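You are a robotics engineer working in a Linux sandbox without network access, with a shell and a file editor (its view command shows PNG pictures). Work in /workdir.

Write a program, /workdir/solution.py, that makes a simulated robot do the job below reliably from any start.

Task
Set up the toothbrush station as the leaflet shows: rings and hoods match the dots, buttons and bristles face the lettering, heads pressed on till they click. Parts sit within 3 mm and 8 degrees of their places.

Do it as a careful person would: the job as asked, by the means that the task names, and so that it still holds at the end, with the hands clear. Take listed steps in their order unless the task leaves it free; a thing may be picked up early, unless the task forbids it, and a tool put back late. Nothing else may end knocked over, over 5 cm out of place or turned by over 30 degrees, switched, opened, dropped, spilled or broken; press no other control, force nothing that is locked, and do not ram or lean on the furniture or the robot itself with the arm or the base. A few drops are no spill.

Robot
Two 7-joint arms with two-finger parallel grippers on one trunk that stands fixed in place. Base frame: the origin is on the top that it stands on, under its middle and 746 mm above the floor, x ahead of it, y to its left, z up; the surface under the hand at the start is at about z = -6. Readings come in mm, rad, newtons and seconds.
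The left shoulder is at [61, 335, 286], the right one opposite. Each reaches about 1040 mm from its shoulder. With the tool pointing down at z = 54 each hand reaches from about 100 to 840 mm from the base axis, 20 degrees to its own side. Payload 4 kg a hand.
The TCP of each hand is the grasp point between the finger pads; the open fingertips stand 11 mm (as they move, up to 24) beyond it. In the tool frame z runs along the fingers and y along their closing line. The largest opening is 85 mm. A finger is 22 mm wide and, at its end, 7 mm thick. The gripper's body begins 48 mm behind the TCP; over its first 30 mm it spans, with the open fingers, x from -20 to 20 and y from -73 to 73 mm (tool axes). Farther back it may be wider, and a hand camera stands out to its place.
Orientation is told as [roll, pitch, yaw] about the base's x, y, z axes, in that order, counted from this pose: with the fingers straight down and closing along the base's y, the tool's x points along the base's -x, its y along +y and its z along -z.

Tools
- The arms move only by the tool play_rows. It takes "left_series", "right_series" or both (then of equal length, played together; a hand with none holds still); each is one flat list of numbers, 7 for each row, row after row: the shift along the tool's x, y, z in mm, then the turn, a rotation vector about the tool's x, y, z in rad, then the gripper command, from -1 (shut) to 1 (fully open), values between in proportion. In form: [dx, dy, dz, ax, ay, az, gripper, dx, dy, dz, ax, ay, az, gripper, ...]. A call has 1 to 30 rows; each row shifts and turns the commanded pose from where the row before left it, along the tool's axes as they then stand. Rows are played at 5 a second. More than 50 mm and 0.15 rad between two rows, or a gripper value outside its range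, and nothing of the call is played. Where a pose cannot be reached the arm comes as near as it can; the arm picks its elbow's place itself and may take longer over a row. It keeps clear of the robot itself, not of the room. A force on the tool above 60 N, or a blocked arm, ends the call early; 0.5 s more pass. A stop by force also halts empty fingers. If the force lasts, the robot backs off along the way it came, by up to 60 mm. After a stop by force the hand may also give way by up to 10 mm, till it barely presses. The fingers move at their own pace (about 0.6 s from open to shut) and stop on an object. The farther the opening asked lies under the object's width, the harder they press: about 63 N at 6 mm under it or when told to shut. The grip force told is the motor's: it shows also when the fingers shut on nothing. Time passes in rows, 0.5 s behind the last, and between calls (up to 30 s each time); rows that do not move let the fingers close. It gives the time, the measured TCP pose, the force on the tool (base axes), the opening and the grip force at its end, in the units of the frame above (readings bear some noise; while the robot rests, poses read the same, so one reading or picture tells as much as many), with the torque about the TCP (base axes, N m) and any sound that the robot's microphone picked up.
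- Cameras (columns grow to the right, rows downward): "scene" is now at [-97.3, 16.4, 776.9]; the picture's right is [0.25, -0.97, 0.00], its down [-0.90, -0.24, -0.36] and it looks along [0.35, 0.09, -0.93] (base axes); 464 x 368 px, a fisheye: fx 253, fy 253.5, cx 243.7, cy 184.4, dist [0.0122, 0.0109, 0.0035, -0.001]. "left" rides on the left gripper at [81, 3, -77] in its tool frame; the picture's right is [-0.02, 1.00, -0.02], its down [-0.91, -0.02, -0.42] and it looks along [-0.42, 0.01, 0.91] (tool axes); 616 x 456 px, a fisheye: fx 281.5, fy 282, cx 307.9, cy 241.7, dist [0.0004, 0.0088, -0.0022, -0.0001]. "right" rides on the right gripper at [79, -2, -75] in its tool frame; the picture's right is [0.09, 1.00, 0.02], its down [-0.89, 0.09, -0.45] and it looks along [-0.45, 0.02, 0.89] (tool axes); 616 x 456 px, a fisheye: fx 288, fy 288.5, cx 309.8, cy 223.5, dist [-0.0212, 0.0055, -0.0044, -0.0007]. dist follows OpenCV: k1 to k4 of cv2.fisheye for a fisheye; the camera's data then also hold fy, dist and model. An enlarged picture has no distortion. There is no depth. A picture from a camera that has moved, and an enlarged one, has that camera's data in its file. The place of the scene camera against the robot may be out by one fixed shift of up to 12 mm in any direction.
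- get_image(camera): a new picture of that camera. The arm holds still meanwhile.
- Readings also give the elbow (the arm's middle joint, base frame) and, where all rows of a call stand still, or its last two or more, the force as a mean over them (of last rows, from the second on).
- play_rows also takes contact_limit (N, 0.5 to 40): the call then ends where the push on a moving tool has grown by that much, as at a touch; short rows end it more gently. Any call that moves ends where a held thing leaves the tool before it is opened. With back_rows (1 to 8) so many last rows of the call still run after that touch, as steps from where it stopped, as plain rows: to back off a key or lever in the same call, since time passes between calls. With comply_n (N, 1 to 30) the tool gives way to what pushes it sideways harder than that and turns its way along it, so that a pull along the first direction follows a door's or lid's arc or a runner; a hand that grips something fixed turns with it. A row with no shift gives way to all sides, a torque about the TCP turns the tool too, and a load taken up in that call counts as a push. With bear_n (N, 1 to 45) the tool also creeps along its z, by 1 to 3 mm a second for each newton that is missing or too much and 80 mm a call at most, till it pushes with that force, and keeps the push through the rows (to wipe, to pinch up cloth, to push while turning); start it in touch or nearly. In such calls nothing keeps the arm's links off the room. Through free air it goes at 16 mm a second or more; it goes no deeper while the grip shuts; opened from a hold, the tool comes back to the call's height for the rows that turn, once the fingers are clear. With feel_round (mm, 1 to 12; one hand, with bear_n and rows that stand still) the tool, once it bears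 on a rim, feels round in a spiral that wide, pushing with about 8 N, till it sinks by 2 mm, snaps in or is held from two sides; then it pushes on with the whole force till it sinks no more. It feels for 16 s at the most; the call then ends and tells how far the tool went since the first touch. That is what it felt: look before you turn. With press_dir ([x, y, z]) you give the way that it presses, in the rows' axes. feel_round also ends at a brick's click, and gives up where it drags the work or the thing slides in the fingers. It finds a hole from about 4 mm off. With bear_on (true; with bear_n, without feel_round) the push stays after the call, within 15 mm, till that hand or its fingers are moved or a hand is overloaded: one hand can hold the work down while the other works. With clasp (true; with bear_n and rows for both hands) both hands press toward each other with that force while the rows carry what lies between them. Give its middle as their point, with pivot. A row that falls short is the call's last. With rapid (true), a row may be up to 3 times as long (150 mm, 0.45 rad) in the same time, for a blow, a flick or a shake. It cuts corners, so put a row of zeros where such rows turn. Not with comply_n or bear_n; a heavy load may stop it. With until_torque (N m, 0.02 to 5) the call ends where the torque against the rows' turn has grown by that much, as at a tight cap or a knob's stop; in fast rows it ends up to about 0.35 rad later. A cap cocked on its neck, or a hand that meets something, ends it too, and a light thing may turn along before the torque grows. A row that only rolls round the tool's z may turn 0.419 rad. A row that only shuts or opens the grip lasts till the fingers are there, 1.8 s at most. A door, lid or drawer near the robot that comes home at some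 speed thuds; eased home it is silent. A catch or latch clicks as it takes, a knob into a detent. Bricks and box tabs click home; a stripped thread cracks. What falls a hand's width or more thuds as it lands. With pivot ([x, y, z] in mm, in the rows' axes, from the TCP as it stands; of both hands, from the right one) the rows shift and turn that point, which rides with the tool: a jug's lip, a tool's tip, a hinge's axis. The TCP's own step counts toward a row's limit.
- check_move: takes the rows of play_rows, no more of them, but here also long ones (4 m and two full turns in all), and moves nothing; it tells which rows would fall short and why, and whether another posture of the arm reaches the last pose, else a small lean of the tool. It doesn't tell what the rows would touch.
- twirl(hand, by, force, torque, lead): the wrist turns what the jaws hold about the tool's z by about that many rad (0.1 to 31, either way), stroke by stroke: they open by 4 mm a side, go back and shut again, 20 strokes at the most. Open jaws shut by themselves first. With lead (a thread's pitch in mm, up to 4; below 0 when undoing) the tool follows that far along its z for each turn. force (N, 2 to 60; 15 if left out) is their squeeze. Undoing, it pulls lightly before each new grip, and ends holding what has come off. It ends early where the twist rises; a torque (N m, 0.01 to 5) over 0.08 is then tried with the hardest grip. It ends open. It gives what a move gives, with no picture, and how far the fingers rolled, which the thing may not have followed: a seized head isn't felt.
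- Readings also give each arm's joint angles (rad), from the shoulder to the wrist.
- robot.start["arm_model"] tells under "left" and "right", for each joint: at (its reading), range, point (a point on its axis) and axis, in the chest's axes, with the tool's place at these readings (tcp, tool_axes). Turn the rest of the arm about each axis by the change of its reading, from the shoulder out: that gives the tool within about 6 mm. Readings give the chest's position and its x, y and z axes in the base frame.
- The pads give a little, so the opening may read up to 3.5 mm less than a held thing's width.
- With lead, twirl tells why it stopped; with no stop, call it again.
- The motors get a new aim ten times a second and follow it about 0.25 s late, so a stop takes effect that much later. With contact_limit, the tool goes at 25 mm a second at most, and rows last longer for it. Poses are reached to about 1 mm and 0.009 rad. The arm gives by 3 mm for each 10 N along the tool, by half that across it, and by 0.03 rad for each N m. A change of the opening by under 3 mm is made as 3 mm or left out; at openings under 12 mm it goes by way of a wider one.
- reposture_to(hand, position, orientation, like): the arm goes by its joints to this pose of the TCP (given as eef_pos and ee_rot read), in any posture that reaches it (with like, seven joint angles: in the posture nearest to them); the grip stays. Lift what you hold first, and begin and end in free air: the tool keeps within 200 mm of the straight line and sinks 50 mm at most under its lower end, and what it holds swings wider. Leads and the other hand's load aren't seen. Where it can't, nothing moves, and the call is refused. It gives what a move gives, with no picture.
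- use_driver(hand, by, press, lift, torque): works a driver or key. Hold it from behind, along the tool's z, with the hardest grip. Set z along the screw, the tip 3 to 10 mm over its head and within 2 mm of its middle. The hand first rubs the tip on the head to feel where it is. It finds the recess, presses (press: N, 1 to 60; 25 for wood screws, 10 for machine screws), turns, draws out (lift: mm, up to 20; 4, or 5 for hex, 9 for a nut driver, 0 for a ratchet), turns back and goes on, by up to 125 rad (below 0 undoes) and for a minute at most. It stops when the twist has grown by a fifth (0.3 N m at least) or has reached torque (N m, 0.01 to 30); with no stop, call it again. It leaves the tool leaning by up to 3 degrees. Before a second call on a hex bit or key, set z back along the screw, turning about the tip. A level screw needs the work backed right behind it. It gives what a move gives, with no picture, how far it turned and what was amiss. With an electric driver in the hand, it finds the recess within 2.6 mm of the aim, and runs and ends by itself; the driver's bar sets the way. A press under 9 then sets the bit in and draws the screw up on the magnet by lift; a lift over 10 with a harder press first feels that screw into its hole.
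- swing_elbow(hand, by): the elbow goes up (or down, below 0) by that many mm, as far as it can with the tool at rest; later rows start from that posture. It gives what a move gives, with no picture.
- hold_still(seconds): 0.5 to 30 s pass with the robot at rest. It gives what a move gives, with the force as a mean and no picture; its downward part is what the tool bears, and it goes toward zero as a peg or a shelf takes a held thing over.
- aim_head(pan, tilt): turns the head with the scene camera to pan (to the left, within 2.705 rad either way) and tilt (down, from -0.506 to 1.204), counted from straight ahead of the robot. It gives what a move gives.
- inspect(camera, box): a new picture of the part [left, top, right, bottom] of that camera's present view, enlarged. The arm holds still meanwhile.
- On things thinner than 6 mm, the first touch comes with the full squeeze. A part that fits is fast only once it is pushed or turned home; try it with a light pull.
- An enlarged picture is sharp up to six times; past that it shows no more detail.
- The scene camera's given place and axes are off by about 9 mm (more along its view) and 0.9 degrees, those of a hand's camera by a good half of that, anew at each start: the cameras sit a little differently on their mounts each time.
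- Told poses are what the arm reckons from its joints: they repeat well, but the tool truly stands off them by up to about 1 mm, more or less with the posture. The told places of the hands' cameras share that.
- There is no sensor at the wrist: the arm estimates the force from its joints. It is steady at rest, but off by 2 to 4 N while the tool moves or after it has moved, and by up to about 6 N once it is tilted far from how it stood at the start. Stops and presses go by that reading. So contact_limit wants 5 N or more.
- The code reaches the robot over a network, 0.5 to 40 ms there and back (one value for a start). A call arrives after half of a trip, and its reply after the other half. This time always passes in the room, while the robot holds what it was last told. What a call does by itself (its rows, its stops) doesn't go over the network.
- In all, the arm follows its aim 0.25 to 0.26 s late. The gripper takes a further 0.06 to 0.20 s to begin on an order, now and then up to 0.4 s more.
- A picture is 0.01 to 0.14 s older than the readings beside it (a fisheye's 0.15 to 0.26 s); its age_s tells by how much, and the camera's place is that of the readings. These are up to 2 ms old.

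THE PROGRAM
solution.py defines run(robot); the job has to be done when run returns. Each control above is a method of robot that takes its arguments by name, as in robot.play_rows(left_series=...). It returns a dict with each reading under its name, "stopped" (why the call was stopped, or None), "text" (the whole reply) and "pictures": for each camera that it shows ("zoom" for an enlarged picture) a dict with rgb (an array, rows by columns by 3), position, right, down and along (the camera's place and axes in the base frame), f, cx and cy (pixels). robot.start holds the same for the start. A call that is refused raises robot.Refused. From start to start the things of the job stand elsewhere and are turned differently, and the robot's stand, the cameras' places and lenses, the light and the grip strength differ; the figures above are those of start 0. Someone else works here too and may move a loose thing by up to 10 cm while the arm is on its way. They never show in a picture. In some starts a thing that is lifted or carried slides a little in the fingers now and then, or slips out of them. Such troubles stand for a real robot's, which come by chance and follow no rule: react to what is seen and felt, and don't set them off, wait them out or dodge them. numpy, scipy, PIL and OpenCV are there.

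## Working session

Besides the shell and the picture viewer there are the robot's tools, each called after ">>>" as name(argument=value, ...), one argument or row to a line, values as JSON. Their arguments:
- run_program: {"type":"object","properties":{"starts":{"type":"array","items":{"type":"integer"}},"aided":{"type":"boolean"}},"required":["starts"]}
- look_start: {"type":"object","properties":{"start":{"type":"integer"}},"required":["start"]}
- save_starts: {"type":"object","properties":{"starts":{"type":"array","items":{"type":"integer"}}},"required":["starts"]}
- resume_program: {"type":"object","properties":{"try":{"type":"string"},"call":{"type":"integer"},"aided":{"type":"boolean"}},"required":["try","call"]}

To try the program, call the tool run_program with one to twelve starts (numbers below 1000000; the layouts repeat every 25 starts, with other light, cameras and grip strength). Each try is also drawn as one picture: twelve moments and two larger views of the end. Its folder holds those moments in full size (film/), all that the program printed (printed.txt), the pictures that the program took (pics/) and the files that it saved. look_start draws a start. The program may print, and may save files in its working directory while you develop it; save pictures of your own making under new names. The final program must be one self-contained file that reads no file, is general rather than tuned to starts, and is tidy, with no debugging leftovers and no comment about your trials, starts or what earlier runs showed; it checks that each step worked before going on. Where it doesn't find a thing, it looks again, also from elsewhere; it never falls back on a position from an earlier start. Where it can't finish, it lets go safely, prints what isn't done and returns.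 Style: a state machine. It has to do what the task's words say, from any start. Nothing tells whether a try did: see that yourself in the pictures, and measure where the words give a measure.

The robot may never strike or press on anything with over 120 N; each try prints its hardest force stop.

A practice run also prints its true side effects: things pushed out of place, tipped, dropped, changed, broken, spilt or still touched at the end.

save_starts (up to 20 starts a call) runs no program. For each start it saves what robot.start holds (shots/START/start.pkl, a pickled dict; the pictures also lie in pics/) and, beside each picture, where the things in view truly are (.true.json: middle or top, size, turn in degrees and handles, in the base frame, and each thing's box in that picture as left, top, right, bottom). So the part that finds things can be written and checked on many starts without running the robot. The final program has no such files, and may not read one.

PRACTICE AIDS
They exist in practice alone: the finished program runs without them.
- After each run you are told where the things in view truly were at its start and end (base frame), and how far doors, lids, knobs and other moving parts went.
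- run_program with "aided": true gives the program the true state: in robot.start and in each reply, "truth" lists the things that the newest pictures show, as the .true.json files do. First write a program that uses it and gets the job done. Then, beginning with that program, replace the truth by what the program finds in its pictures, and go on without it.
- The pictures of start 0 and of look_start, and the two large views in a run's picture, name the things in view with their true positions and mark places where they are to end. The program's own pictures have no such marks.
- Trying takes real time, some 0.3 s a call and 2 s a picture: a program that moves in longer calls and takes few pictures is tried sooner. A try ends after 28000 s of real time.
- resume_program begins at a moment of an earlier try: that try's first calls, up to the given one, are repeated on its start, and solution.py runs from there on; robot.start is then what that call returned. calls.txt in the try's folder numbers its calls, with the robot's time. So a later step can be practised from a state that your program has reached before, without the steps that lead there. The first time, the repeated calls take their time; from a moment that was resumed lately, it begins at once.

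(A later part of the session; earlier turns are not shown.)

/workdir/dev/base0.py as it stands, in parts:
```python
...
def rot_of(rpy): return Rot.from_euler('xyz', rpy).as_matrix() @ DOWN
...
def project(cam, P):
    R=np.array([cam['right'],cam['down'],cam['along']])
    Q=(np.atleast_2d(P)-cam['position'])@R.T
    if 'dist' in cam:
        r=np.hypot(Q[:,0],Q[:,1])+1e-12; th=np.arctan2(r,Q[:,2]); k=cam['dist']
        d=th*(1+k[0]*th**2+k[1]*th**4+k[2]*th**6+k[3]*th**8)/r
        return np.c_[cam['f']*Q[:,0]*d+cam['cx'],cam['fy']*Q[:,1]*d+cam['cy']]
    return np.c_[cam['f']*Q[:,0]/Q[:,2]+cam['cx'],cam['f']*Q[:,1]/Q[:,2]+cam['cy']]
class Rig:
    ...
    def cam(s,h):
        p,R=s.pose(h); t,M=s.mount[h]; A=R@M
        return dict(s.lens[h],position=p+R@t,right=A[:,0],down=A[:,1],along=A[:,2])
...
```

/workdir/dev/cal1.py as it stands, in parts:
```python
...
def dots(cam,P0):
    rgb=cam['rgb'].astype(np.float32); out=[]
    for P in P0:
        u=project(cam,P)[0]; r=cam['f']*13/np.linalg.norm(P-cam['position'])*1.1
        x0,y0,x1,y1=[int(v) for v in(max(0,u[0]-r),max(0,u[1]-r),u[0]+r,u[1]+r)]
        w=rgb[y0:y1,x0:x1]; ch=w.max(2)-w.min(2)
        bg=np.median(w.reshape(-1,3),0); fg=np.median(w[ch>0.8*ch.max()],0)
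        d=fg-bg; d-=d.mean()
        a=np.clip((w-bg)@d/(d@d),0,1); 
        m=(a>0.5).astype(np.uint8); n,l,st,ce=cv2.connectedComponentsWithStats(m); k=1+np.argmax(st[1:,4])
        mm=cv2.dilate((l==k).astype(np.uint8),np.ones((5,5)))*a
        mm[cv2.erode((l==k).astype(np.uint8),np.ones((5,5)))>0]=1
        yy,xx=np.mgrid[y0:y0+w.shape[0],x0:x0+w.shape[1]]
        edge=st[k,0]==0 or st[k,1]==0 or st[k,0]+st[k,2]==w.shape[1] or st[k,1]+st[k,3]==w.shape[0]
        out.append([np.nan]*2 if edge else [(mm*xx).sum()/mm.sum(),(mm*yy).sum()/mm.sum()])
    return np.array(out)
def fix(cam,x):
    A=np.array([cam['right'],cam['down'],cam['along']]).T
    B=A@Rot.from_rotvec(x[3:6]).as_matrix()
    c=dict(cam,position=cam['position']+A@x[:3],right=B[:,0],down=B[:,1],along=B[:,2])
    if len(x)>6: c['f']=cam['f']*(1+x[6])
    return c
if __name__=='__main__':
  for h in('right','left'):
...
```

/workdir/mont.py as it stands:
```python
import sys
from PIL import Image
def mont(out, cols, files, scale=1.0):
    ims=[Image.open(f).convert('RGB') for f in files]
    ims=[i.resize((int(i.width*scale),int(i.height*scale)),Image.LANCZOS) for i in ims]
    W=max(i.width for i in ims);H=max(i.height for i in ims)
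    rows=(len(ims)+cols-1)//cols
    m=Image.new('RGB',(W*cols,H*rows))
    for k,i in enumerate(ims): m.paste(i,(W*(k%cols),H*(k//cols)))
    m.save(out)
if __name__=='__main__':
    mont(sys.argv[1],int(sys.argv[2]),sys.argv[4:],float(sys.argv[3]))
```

```bash
cd /workdir; R=$(ls -d runs/* | tail -1); grep -E '^grip|refus' $R/printed.txt | cut -c1-170; grep -v 'None' $R/printed.txt | grep -v ^zoom | cut -c1-400; P=$R/pics; ls $P/*zoom.png | wc -l;  python3 mont.py pics/a.png 5 0.6 $(ls $P/*zoom.png | head -22)
```

```text
grip 30 t 22.3 right [274.4, -293.4, 299.9] [0.004, -0.005, -2.826] F [-0.1, -0.2, 0.8] T [0.18, -0.18, -0.06] o 30.4 0.1 q [0.319, -0.202, 0.119, 2.059, 0.028, 1.288, 0.
grip 6 t 34.2 right [276.9, -294.1, 68.4] [-0.003, 0.002, -2.826] F [-1.6, 0.0, 0.6] T [-0.02, -0.24, 0.01] o 10.9 7.4 q [-0.421, 0.456, -0.744, 2.527, 0.866, 0.398, -0.7
grip 30 t 55.5 right [274.9, -293.5, 69.1] [-0.001, -0.002, -2.824] F [0.7, 0.7, 1.0] T [-0.18, 0.01, 0.24] o 29.9 0.0 q [-0.656, 0.656, -1.159, 2.524, 1.134, 0.665, -1.1
grip 38 t 59.3 right [378.1, -324.6, 300.2] [0.002, -0.001, -3.025] F [-1.2, 0.7, 1.7] T [-0.08, -0.2, 0.02] o 38.1 0.0 q [-1.115, 0.557, -1.716, 1.81, 0.557, 1.445, -0.5
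grip 14 t 65.2 right [377.2, -324.2, 23.3] [-0.003, 0.005, -3.018] F [-0.9, 1.2, 0.8] T [-0.18, -0.18, -0.01] o 17.7 22.0 q [-0.672, 0.89, -1.012, 2.264, 1.251, 0.763, -1
grip 38 t 87.1 right [377.4, -323.5, 24.4] [0.0, 0.0, -3.017] F [0.2, 1.0, 1.3] T [0.0, -0.17, 0.11] o 37.6 0.1 q [-0.237, 0.621, -0.344, 2.271, 0.634, 0.339, -0.529] Non
grip 40 t 91.1 right [385.7, -374.7, 298.9] [-0.007, -0.002, 3.14] F [0.0, 0.4, 0.8] T [-0.02, -0.1, 0.08] o 40.8 0.0 q [-0.766, 0.113, -0.686, 1.794, 0.07, 1.262, 0.061]
grip 16 t 97.0 right [384.4, -373.7, 24.0] [0.0, -0.002, 3.138] F [0.4, 1.2, 1.1] T [-0.07, -0.03, 0.03] o 20.1 21.9 q [-0.393, 0.632, -0.344, 2.239, 0.6, 0.361, -0.461] 
grip 40 t 119.3 right [384.9, -373.5, 23.8] [-0.003, -0.002, 3.138] F [-1.2, 1.0, 2.0] T [-0.11, -0.23, 0.09] o 40.0 0.1 q [-0.302, 0.613, -0.216, 2.241, 0.386, 0.323, -0
grip 42 t 130.3 left [456.9, 293.5, 299.4] [0.004, 0.003, -2.644] F [-1.4, 1.5, 0.2] T [-0.27, -0.23, -0.02] o 41.7 0.1 q [-2.236, -0.478, -1.829, 1.599, -0.469, 1.424, -
grip 18 t 136.1 left [456.0, 294.8, 65.9] [-0.007, -0.003, -2.635] F [-1.3, 0.3, 0.8] T [-0.18, -0.3, 0.03] o 21.9 20.8 q [-2.454, -0.792, -2.145, 1.972, -0.871, 0.89, 0.
grip 42 t 157.3 left [456.1, 293.5, 66.0] [0.006, -0.005, -2.639] F [-0.9, 1.4, 0.8] T [-0.29, -0.22, -0.02] o 42.0 0.2 q [-2.478, -0.771, -2.182, 1.977, -0.857, 0.869, 0
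grip 70 t 161.4 left [351.7, 235.5, 298.8] [0.0, -0.002, -3.138] F [0.8, 0.9, -0.1] T [-0.06, 0.06, -0.09] o 70.0 0.1 q [-1.688, -0.129, -1.813, 1.843, -0.131, 1.271, -0.
grip 46 t 166.2 left [351.6, 234.6, 66.2] [0.004, 0.002, -3.14] F [0.2, -0.1, 0.1] T [0.07, -0.05, -0.01] o 49.6 6.0 q [-2.272, -0.585, -2.283, 2.271, -0.808, 0.621, 0.60
grip 70 t 187.9 left [350.4, 234.4, 65.9] [0.003, 0.002, 3.138] F [0.0, 0.7, 1.1] T [-0.01, 0.03, -0.02] o 70.7 0.3 q [-2.372, -0.534, -2.435, 2.279, -0.695, 0.546, 0.483
grip 44 t 193.6 left [269.8, 346.3, 300.2] [0.004, 0.0, -1.531] F [1.1, 0.0, 0.5] T [0.01, 0.04, -0.06] o 43.5 0.1 q [-2.215, 0.305, -2.351, 2.054, 0.223, 1.311, -1.829] 
grip 20 t 199.0 left [270.0, 347.0, 121.5] [-0.002, 0.0, -1.531] F [0.3, 0.6, 1.3] T [-0.13, -0.04, -0.11] o 23.6 20.7 q [-2.4, -0.239, -2.07, 2.468, -0.379, 0.592, -0.97
grip 44 t 218.3 left [270.8, 347.3, 122.1] [-0.004, 0.002, -1.538] F [-0.8, 1.8, 0.2] T [-0.24, -0.13, -0.06] o 44.0 0.0 q [-2.306, -0.288, -1.936, 2.461, -0.463, 0.628, 
go [330.  38. 330.] t 210.4 left [329.7, -11.3, 352.3] [0.0, -0.665, -1.574] F [-0.2, -1.6, -1.8] T [0.1, -0.2, -0.07] o 20.1 0.0 q [-1.869, -0.08, -2.246, 1.876, -0.784, 1.079, -1.618] stopped in row 5 (left hand): the held thing left the tool; the commanded pose is now the measured one ["left joints allow a turn about the tool's z of: [4.712, -1.396]", 'heard: thud', 'stopped in row 5 (left hand
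44
```

View /workdir/pics/a.png

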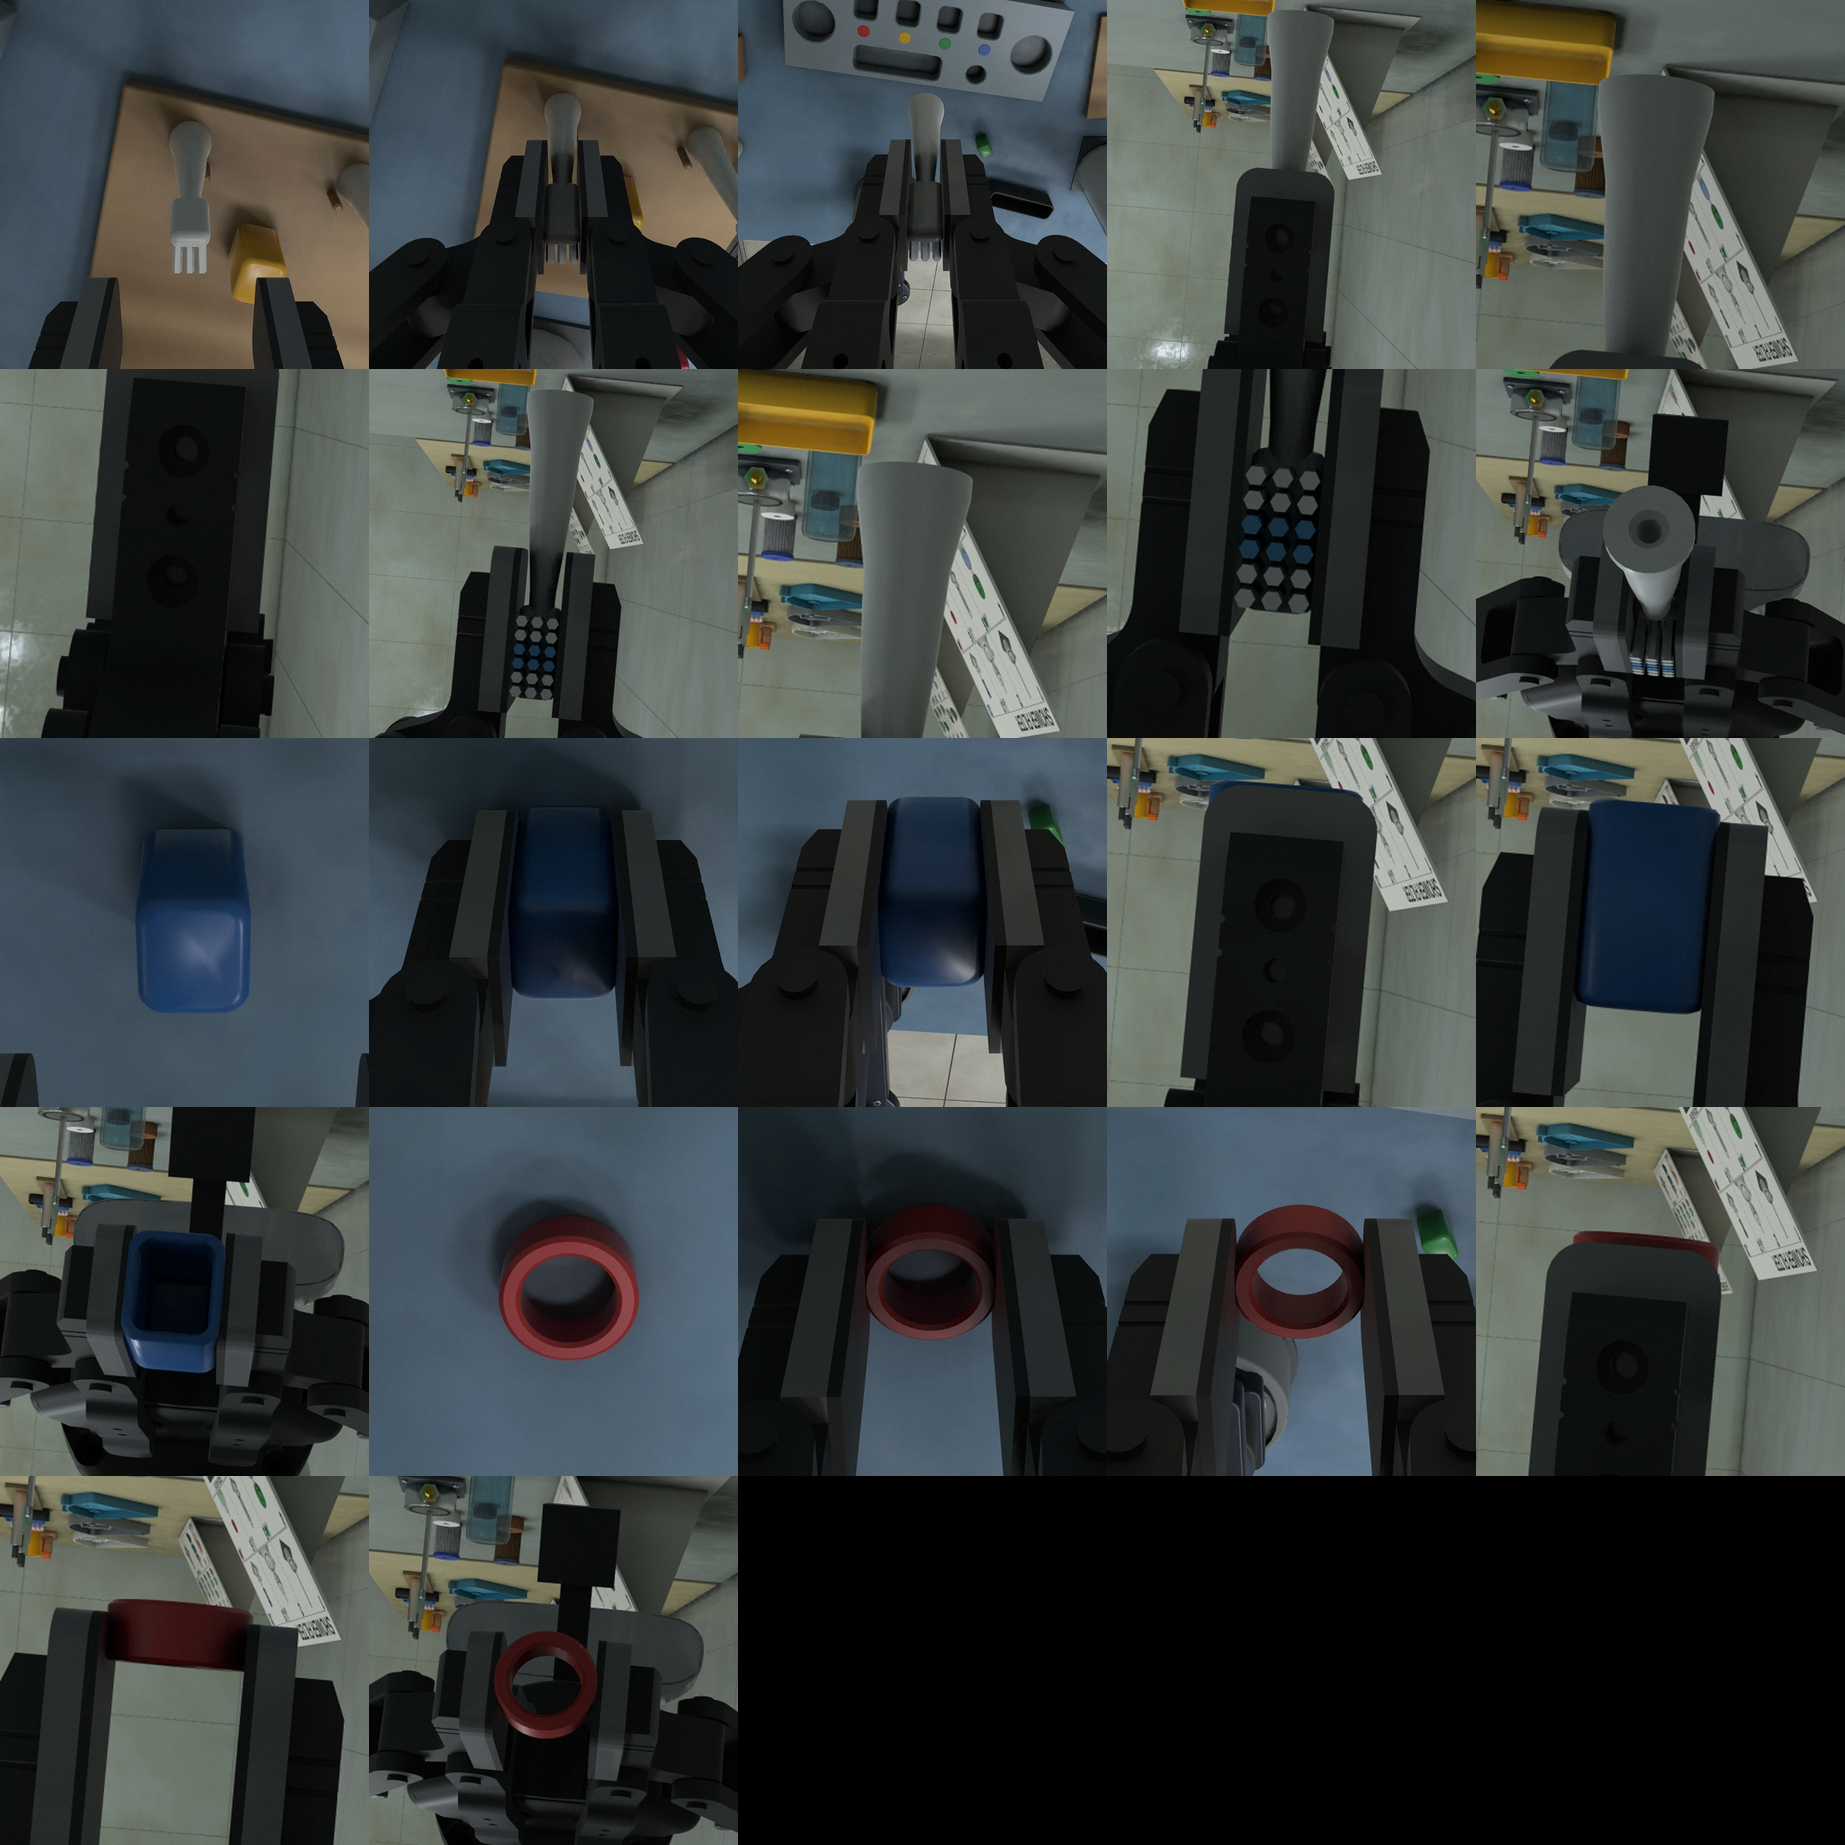

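```bash
cd /workdir; R=$(ls -d runs/* | tail -1); P=$R/pics; python3 mont.py pics/a.png 6 0.5 $(ls $P/*zoom.png | tail -22); grep -A6 '^grip 20' $R/printed.txt | cut -c1-200
```

```text
grip 20 t 199.0 left [270.0, 347.0, 121.5] [-0.002, 0.0, -1.531] F [0.3, 0.6, 1.3] T [-0.13, -0.04, -0.11] o 23.6 20.7 q [-2.4, -0.239, -2.07, 2.468, -0.379, 0.592, -0.972] None ["left joints allow a 
zoom handle_grip [139.  48. 548. 456.] 0.69 times;  (616, 616, 3) 0.84 []
go [270. 347. 330.] t 201.7 left [269.5, 345.4, 331.2] [0.002, 0.0, -1.541] F [0.2, 1.5, -6.6] T [-0.21, -0.05, -0.07] o 22.8 19.1 q [-2.112, 0.356, -2.342, 1.965, 0.255, 1.433, -1.901] None ["left jo
go [330. -60. 374.] t 205.2 left [329.9, -59.4, 372.4] [-0.004, 0.0, -3.142] F [-1.3, 2.2, -5.0] T [-0.27, -0.16, -0.04] o 22.8 18.9 q [-1.895, -0.433, -2.573, 1.143, -0.227, 1.628, -0.733] None ["lef
zoom handle_held [139.  45. 550. 456.] 0.69 times;  (616, 616, 3) 1.14 []
zoom handle_side0 [172.  98. 429. 355.] 2.06 times;  (616, 616, 3) 0.76 []
zoom handle_side0x [269. 104. 334. 169.] 8.19 times;  (616, 616, 3) 0.66 []
```

View /workdir/pics/a.png

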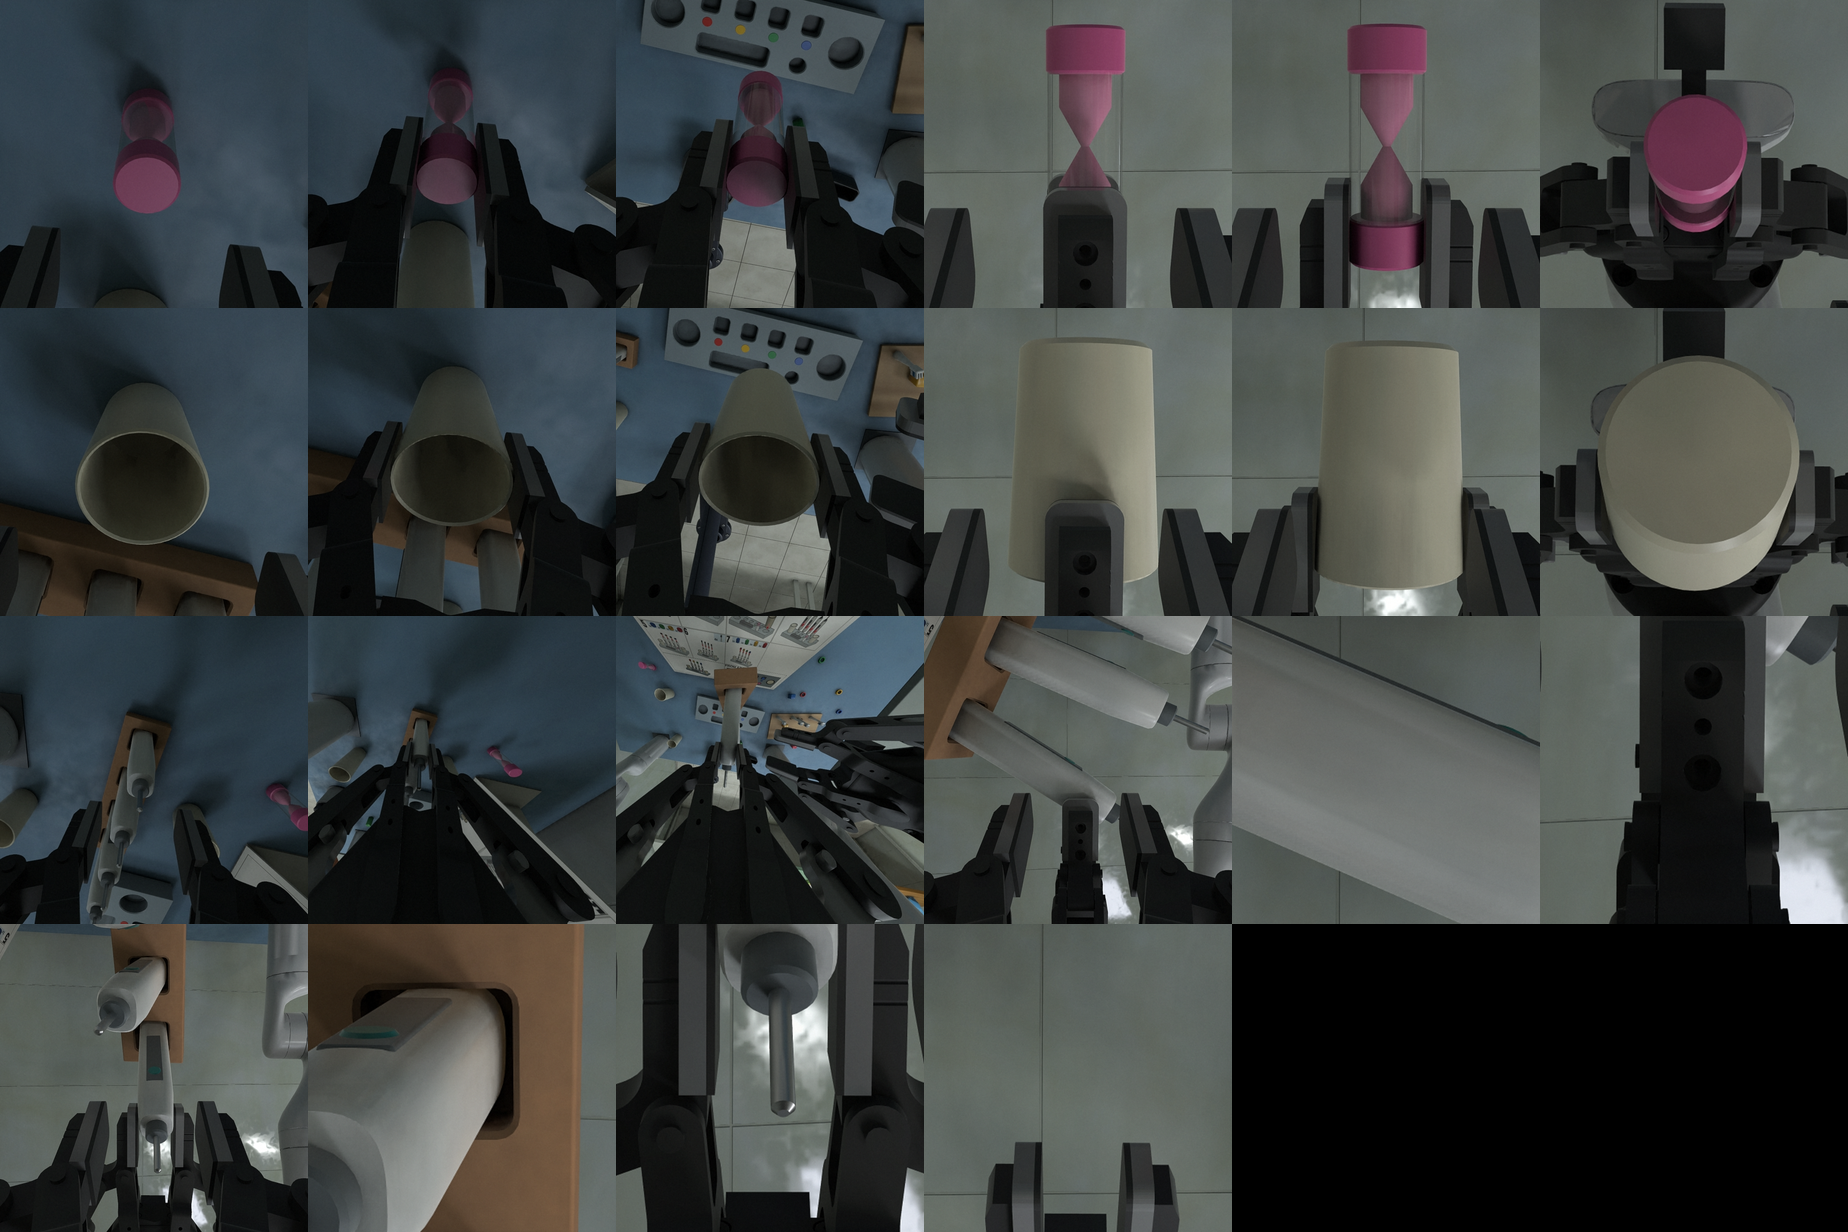

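>>> save_starts(
  starts=[25,26,27,28,29,30,31,32,33,34,55,80,53,78],
)

```text
shots/25: start.pkl, pics/000_scene.true.json, pics/000_right.true.json, pics/000_left.true.json
shots/26: start.pkl, pics/000_scene.true.json, pics/000_right.true.json, pics/000_left.true.json
shots/27: start.pkl, pics/000_scene.true.json, pics/000_right.true.json, pics/000_left.true.json
shots/28: start.pkl, pics/000_scene.true.json, pics/000_right.true.json, pics/000_left.true.json
shots/29: start.pkl, pics/000_scene.true.json, pics/000_right.true.json, pics/000_left.true.json
shots/30: start.pkl, pics/000_scene.true.json, pics/000_right.true.json, pics/000_left.true.json
shots/31: start.pkl, pics/000_scene.true.json, pics/000_right.true.json, pics/000_left.true.json
shots/32: start.pkl, pics/000_scene.true.json, pics/000_right.true.json, pics/000_left.true.json
shots/33: start.pkl, pics/000_scene.true.json, pics/000_right.true.json, pics/000_left.true.json
shots/34: start.pkl, pics/000_scene.true.json, pics/000_right.true.json, pics/000_left.true.json
shots/55: start.pkl, pics/000_scene.true.json, pics/000_right.true.json, pics/000_left.true.json
shots/80: start.pkl, pics/000_scene.true.json, pics/000_right.true.json, pics/000_left.true.json
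shots/53: start.pkl, pics/000_scene.true.json, pics/000_right.true.json, pics/000_left.true.json
shots/78: start.pkl, pics/000_scene.true.json, pics/000_right.true.json, pics/000_left.true.json
```

```bash
cd /workdir && python3 -c "
import json,pickle
for i in [0,25,3,28,53,78,5,30,55,80,26,27,29,31,32,33,34]:
    s=pickle.load(open(f'shots/{i}/start.pkl','rb'))
    T=json.load(open(f'shots/{i}/pics/000_scene.true.json'))['things']
    print('start',i,s['left_eef_pos'],s['right_eef_pos'],[(t['centre'],t['size'][2],t['yaw']) for t in T[:2]],[(t['name'],t['centre'],t['size'],t['yaw'],t['tilt']) for t in T if t['tilt']])
"; python3 mont.py pics/a.png 4 0.9 shots/{5,30,55,80,3,28,53,78}/pics/000_scene.png
```

```text
start 0 [448.0, 103.3, 325.3] [464.8, -282.3, 249.2] [([209.0, 358.0, 83.0], 166.0, -160.0), ([340.0, -335.0, 9.0], 9.0, -38.0)] []
start 25 [421.9, 182.5, 257.1] [500.5, -321.5, 260.3] [([209.0, 358.0, 83.0], 166.0, -160.0), ([340.0, -335.0, 9.0], 9.0, -38.0)] []
start 3 [542.4, 34.7, 333.2] [468.9, -418.1, 280.5] [([270.0, 347.0, 78.0], 150.0, 2.0), ([385.0, -374.0, 2.0], 8.0, -33.0)] []
start 28 [458.0, 43.5, 253.4] [445.3, -312.4, 304.9] [([270.0, 347.0, 78.0], 150.0, 2.0), ([385.0, -374.0, 2.0], 8.0, -33.0)] []
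start 53 [539.3, 63.8, 316.2] [515.4, -395.5, 278.5] [([270.0, 347.0, 78.0], 150.0, 2.0), ([385.0, -374.0, 2.0], 8.0, -33.0)] []
start 78 [457.6, 48.4, 249.1] [292.9, -733.3, 305.2] [([270.0, 347.0, 78.0], 150.0, 2.0), ([385.0, -374.0, 2.0], 8.0, -33.0)] []
start 5 [424.9, 177.4, 310.9] [439.8, -134.6, 279.5] [([261.0, 445.0, 76.0], 152.0, 113.0), ([430.0, -172.0, -1.0], 8.0, 175.0)] [('blue hood', [223.0, -235.0, 4.0], [18.0, 21.0, 27.0], 133.0, 90)]
start 30 [426.9, 170.5, 306.5] [417.5, -192.1, 327.3] [([261.0, 445.0, 76.0], 152.0, 113.0), ([430.0, -172.0, -1.0], 8.0, 175.0)] [('blue hood', [223.0, -244.0, 4.0], [18.0, 21.0, 27.0], 153.0, 90)]
start 55 [497.8, 220.3, 304.3] [428.2, -168.3, 308.2] [([261.0, 445.0, 76.0], 152.0, 113.0), ([430.0, -172.0, -1.0], 8.0, 175.0)] [('blue hood', [232.0, -239.0, 4.0], [18.0, 21.0, 27.0], 173.0, 90)]
start 80 [480.3, 254.5, 256.8] [484.7, -246.4, 251.2] [([261.0, 445.0, 76.0], 152.0, 113.0), ([430.0, -172.0, -1.0], 8.0, 175.0)] [('blue hood', [230.0, -248.0, 4.0], [18.0, 21.0, 27.0], 154.0, 90)]
start 26 [543.4, 8.2, 317.1] [294.2, -731.8, 301.1] [([320.0, 260.0, 85.0], 162.0, 82.0), ([362.0, -560.0, 2.0], 9.0, -165.0)] []
start 27 [376.2, -11.9, 253.5] [492.1, -528.4, 299.5] [([305.0, 289.0, 74.0], 156.0, 81.0), ([331.0, -489.0, -6.0], 9.0, -156.0)] []
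start 29 [442.5, 126.4, 314.6] [484.0, -247.8, 295.5] [([98.0, 222.0, 77.0], 154.0, 8.0), ([336.0, -242.0, 9.0], 8.0, -92.0)] []
start 31 [542.9, -14.0, 289.8] [434.9, -393.7, 279.8] [([221.0, 325.0, 82.0], 153.0, -79.0), ([126.0, -112.0, 14.0], 28.0, 24.0)] []
start 32 [446.8, 109.2, 254.0] [452.3, -302.5, 246.0] [([207.0, 356.0, 77.0], 157.0, -80.0), ([168.0, -504.0, -3.0], 9.0, 94.0)] []
start 33 [536.8, 84.1, 293.1] [457.6, -293.6, 322.1] [([314.0, 412.0, 76.0], 151.0, 43.0), ([430.0, -170.0, -1.0], 8.0, -17.0)] []
start 34 [438.2, 322.3, 310.8] [373.2, -45.1, 334.6] [([217.0, 455.0, 78.0], 162.0, -91.0), ([219.0, -255.0, -5.0], 9.0, 44.0)] []
```

View /workdir/pics/a.png

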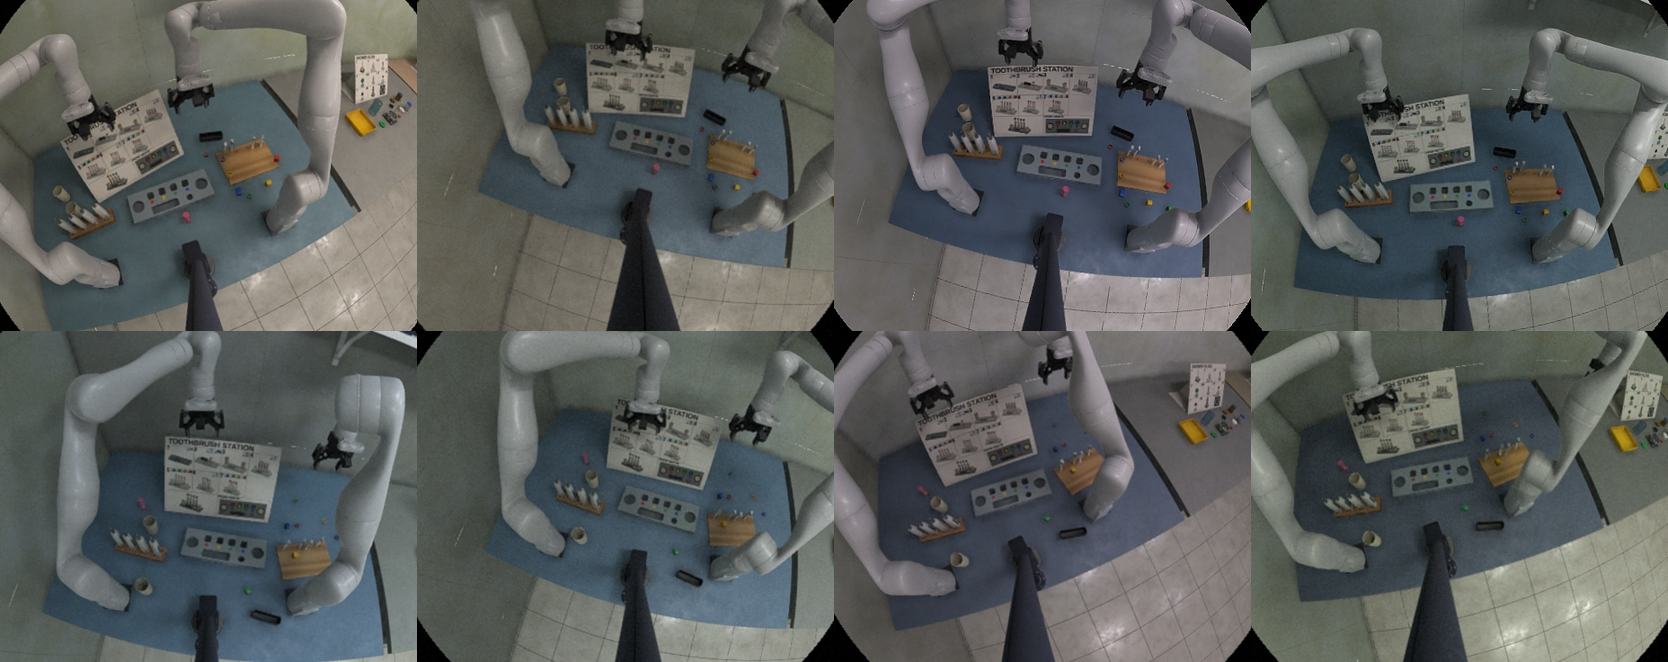

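```bash
cd /workdir && cat > dev/meas.py <<'EOF'
import sys; sys.path.insert(0,'dev')
from cal1 import *
CAL={'right':np.array([-0.954,2.265,-3.774,5.159e-3,-1.971e-3,1.498e-3]),'left':np.array([0.182,1.42,-3.919,-5.493e-3,5.992e-3,8.932e-3])}
S=46.58/50
def load(pat,i=0):
    v=pickle.load(open(sorted(glob.glob(pat))[i],'rb')); v['cam']=fix(v['cam'],CAL[v['hand']]); return v
def rect(cam,o,u,w,ur,wr,px=12,step=5,s=S):
    a=np.arange(ur[0],ur[1],1/px); b=np.arange(wr[1],wr[0],-1/px)
    A,B=np.meshgrid(a,b); P=np.array(o)+s*(A.reshape(-1,1)*u+B.reshape(-1,1)*w)
    uv=project(cam,P).astype(np.float32).reshape(*A.shape,2)
    im=cv2.remap(cam['rgb'],uv[...,0],uv[...,1],cv2.INTER_CUBIC)
    im=np.clip(im*(235/np.percentile(im,99.5)),0,255).astype(np.uint8)[...,::-1].copy()
    ov=im.copy()
    for x in range(int(np.ceil(ur[0]/step))*step,int(ur[1])+1,step):
        X=int(round((x-ur[0])*px)); cv2.line(ov,(X,0),(X,im.shape[0]),(0,255,255),1); cv2.putText(im,str(x),(X+1,10),0,0.35,(0,255,255))
    for y in range(int(np.ceil(wr[0]/step))*step,int(wr[1])+1,step):
        Y=int(round((wr[1]-y)*px)); cv2.line(ov,(0,Y),(im.shape[1],Y),(0,255,255),1); cv2.putText(im,str(y),(1,Y-1),0,0.35,(0,255,255))
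    return cv2.addWeighted(im,0.8,ov,0.2,0)
def tool(v,h): return np.array(v['read'][h+'_eef_pos']),rot_of(v['read'][h+'_ee_rot'])
def side(v,foot,ur,wr,px,step=5):
    d=foot-v['cam']['position']; d[2]=0; d/=np.linalg.norm(d); z=np.array([0,0,1.])
    return rect(v['cam'],foot,np.cross(d,z),z,ur,wr,px,step)
def row(ims):
    H=max(i.shape[0] for i in ims); return np.hstack([np.pad(i,((0,H-i.shape[0]),(0,4),(0,0))) for i in ims])
def col(ims):
    W=max(i.shape[1] for i in ims); return np.vstack([np.pad(i,((0,4),(0,W-i.shape[1]),(0,0))) for i in ims])
if __name__=='__main__':
    R5='runs/005_start3/*_'
    def held(tag,h,dz,ur,wr,px,i=0,step=5):
        v=load(R5+tag+'.pkl',i); p,R=tool(v,h); return side(v,p+R[:,2]*dz,ur,wr,px,step)
    def under(tag,h,dz,r,px,step=2):
        v=load(R5+tag+'.pkl'); p,R=tool(v,h); return rect(v['cam'],p+R[:,2]*dz,R[:,1],R[:,0],(-r,r),(-r,r),px,step)
    a=row([under('head_under','right',61.2,11,20),under('hood_under','right',25.6,14,16),under('ring_under','right',26.3,14,16)])
    b=row([held('head_side1','right',61.2,(-12,12),(-3,82),9),held('timer_side1','left',68.2,(-16,16),(-3,82),9),held('beaker_side1','left',68.5,(-31,31),(-3,82),9),held('head_side1x','right',61.2,(-10,10),(-3,32),22,step=2)])
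    cv2.imwrite('pics/a.png',col([a,b]))
EOF
python3 dev/meas.py
```

```text
(no output)
```

View /workdir/pics/a.png

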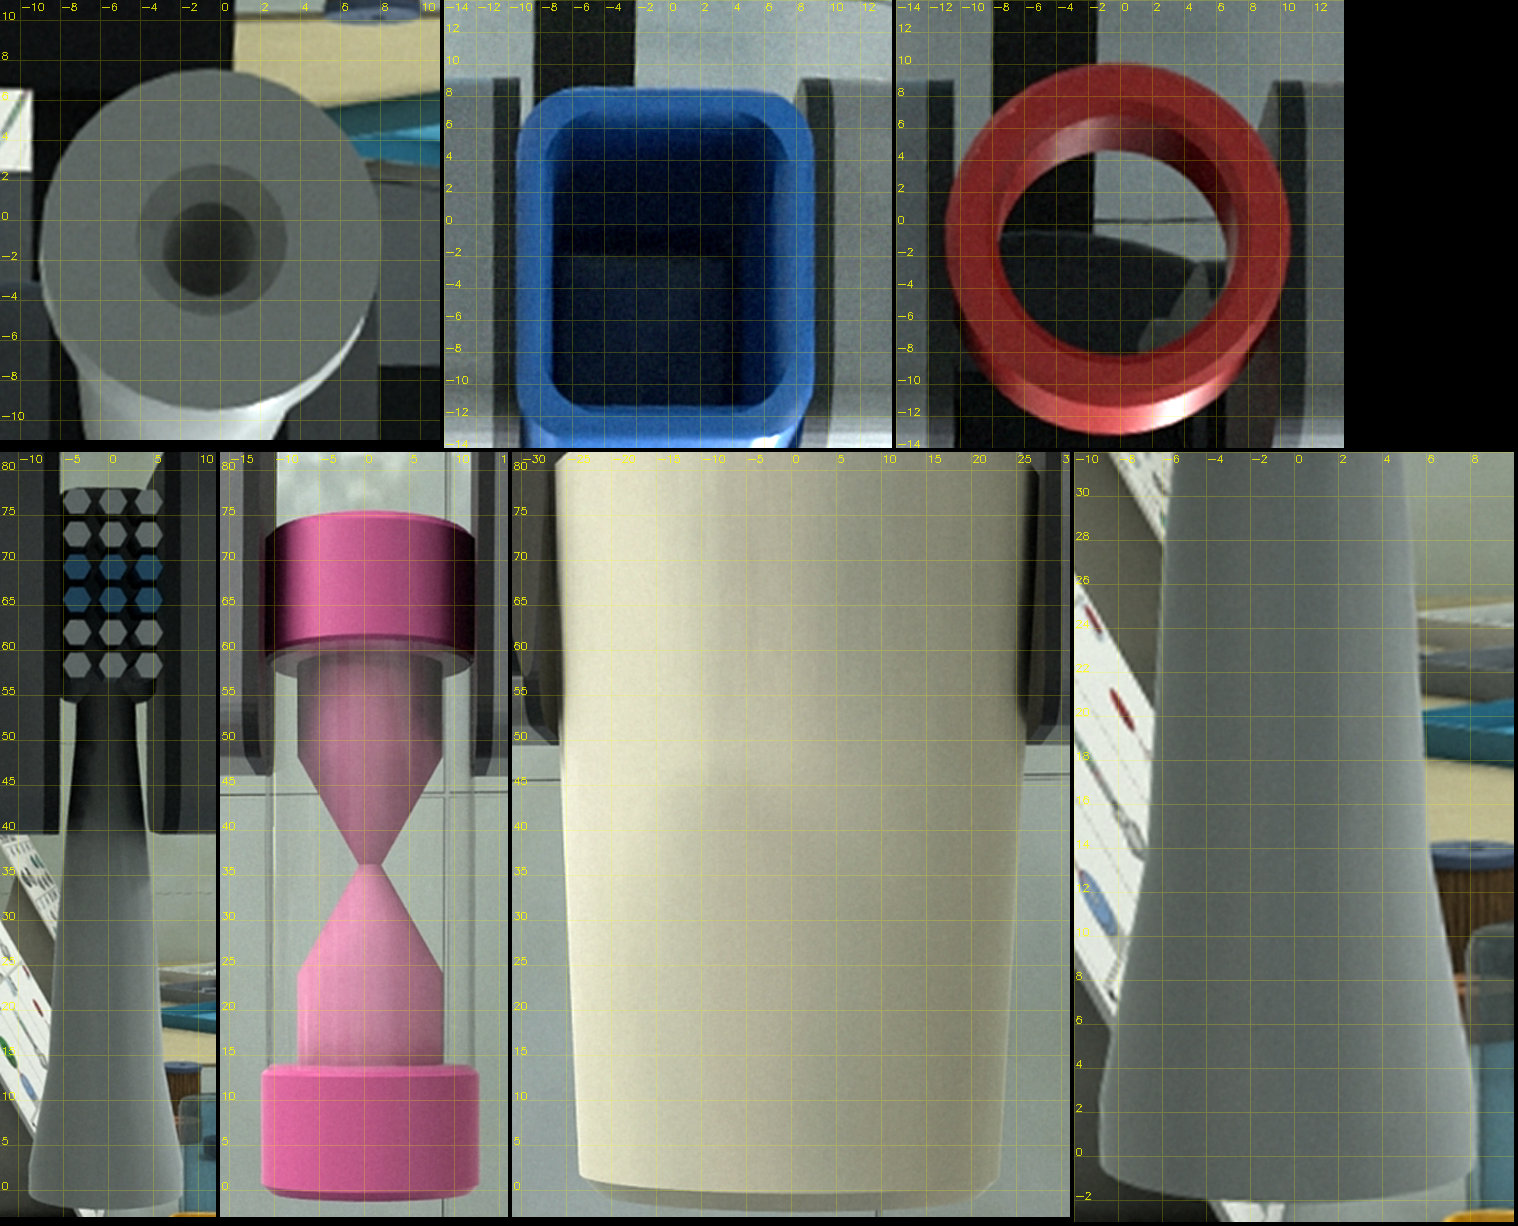

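```bash
cd /workdir && cat > dev/meas2.py <<'EOF'
import sys; sys.path.insert(0,'dev')
from meas import *
o=np.array([268.19,-57.65,29.5]); u=-np.array([21.89,137.9,0]); u/=np.linalg.norm(u); w=np.cross([0,0,1],u)
v=load('runs/004_start3/*st_left.pkl',1); print(v['cam']['position'])
a=rect(v['cam'],o,u,w,(-180,180),(-70,75),4.4,10)
v=load('runs/003_start3/*station2.pkl'); print(v['cam']['position'], (v['cam']['position']-o)@np.array([u,w,[0,0,1]]).T/S)
b=rect(v['cam'],o,u,w,(-45,5),(-10,55),9,5)
v=load('runs/003_start3/*handleside.pkl'); 
c=side(v,np.array([261,296,3.]),(-20,20),(10,170),3.7,10)
v=load('runs/003_start3/*handleside2.pkl'); 
d=side(v,np.array([261,296,3.]),(-18,18),(118,168),11.7,5)
v=load('runs/003_start3/*handletop.pkl'); 
e=rect(v['cam'],[256.5,270,21.3],u,w,(-55,55),(-35,35),4.8,10)
cv2.imwrite('pics/a.png',col([a,row([b,c,d,e])]))
EOF
python3 dev/meas2.py
```

```text
[262.892 -62.116 243.293]
[311.435 -61.806 172.092] [ -2.871  46.546 153.062]
```

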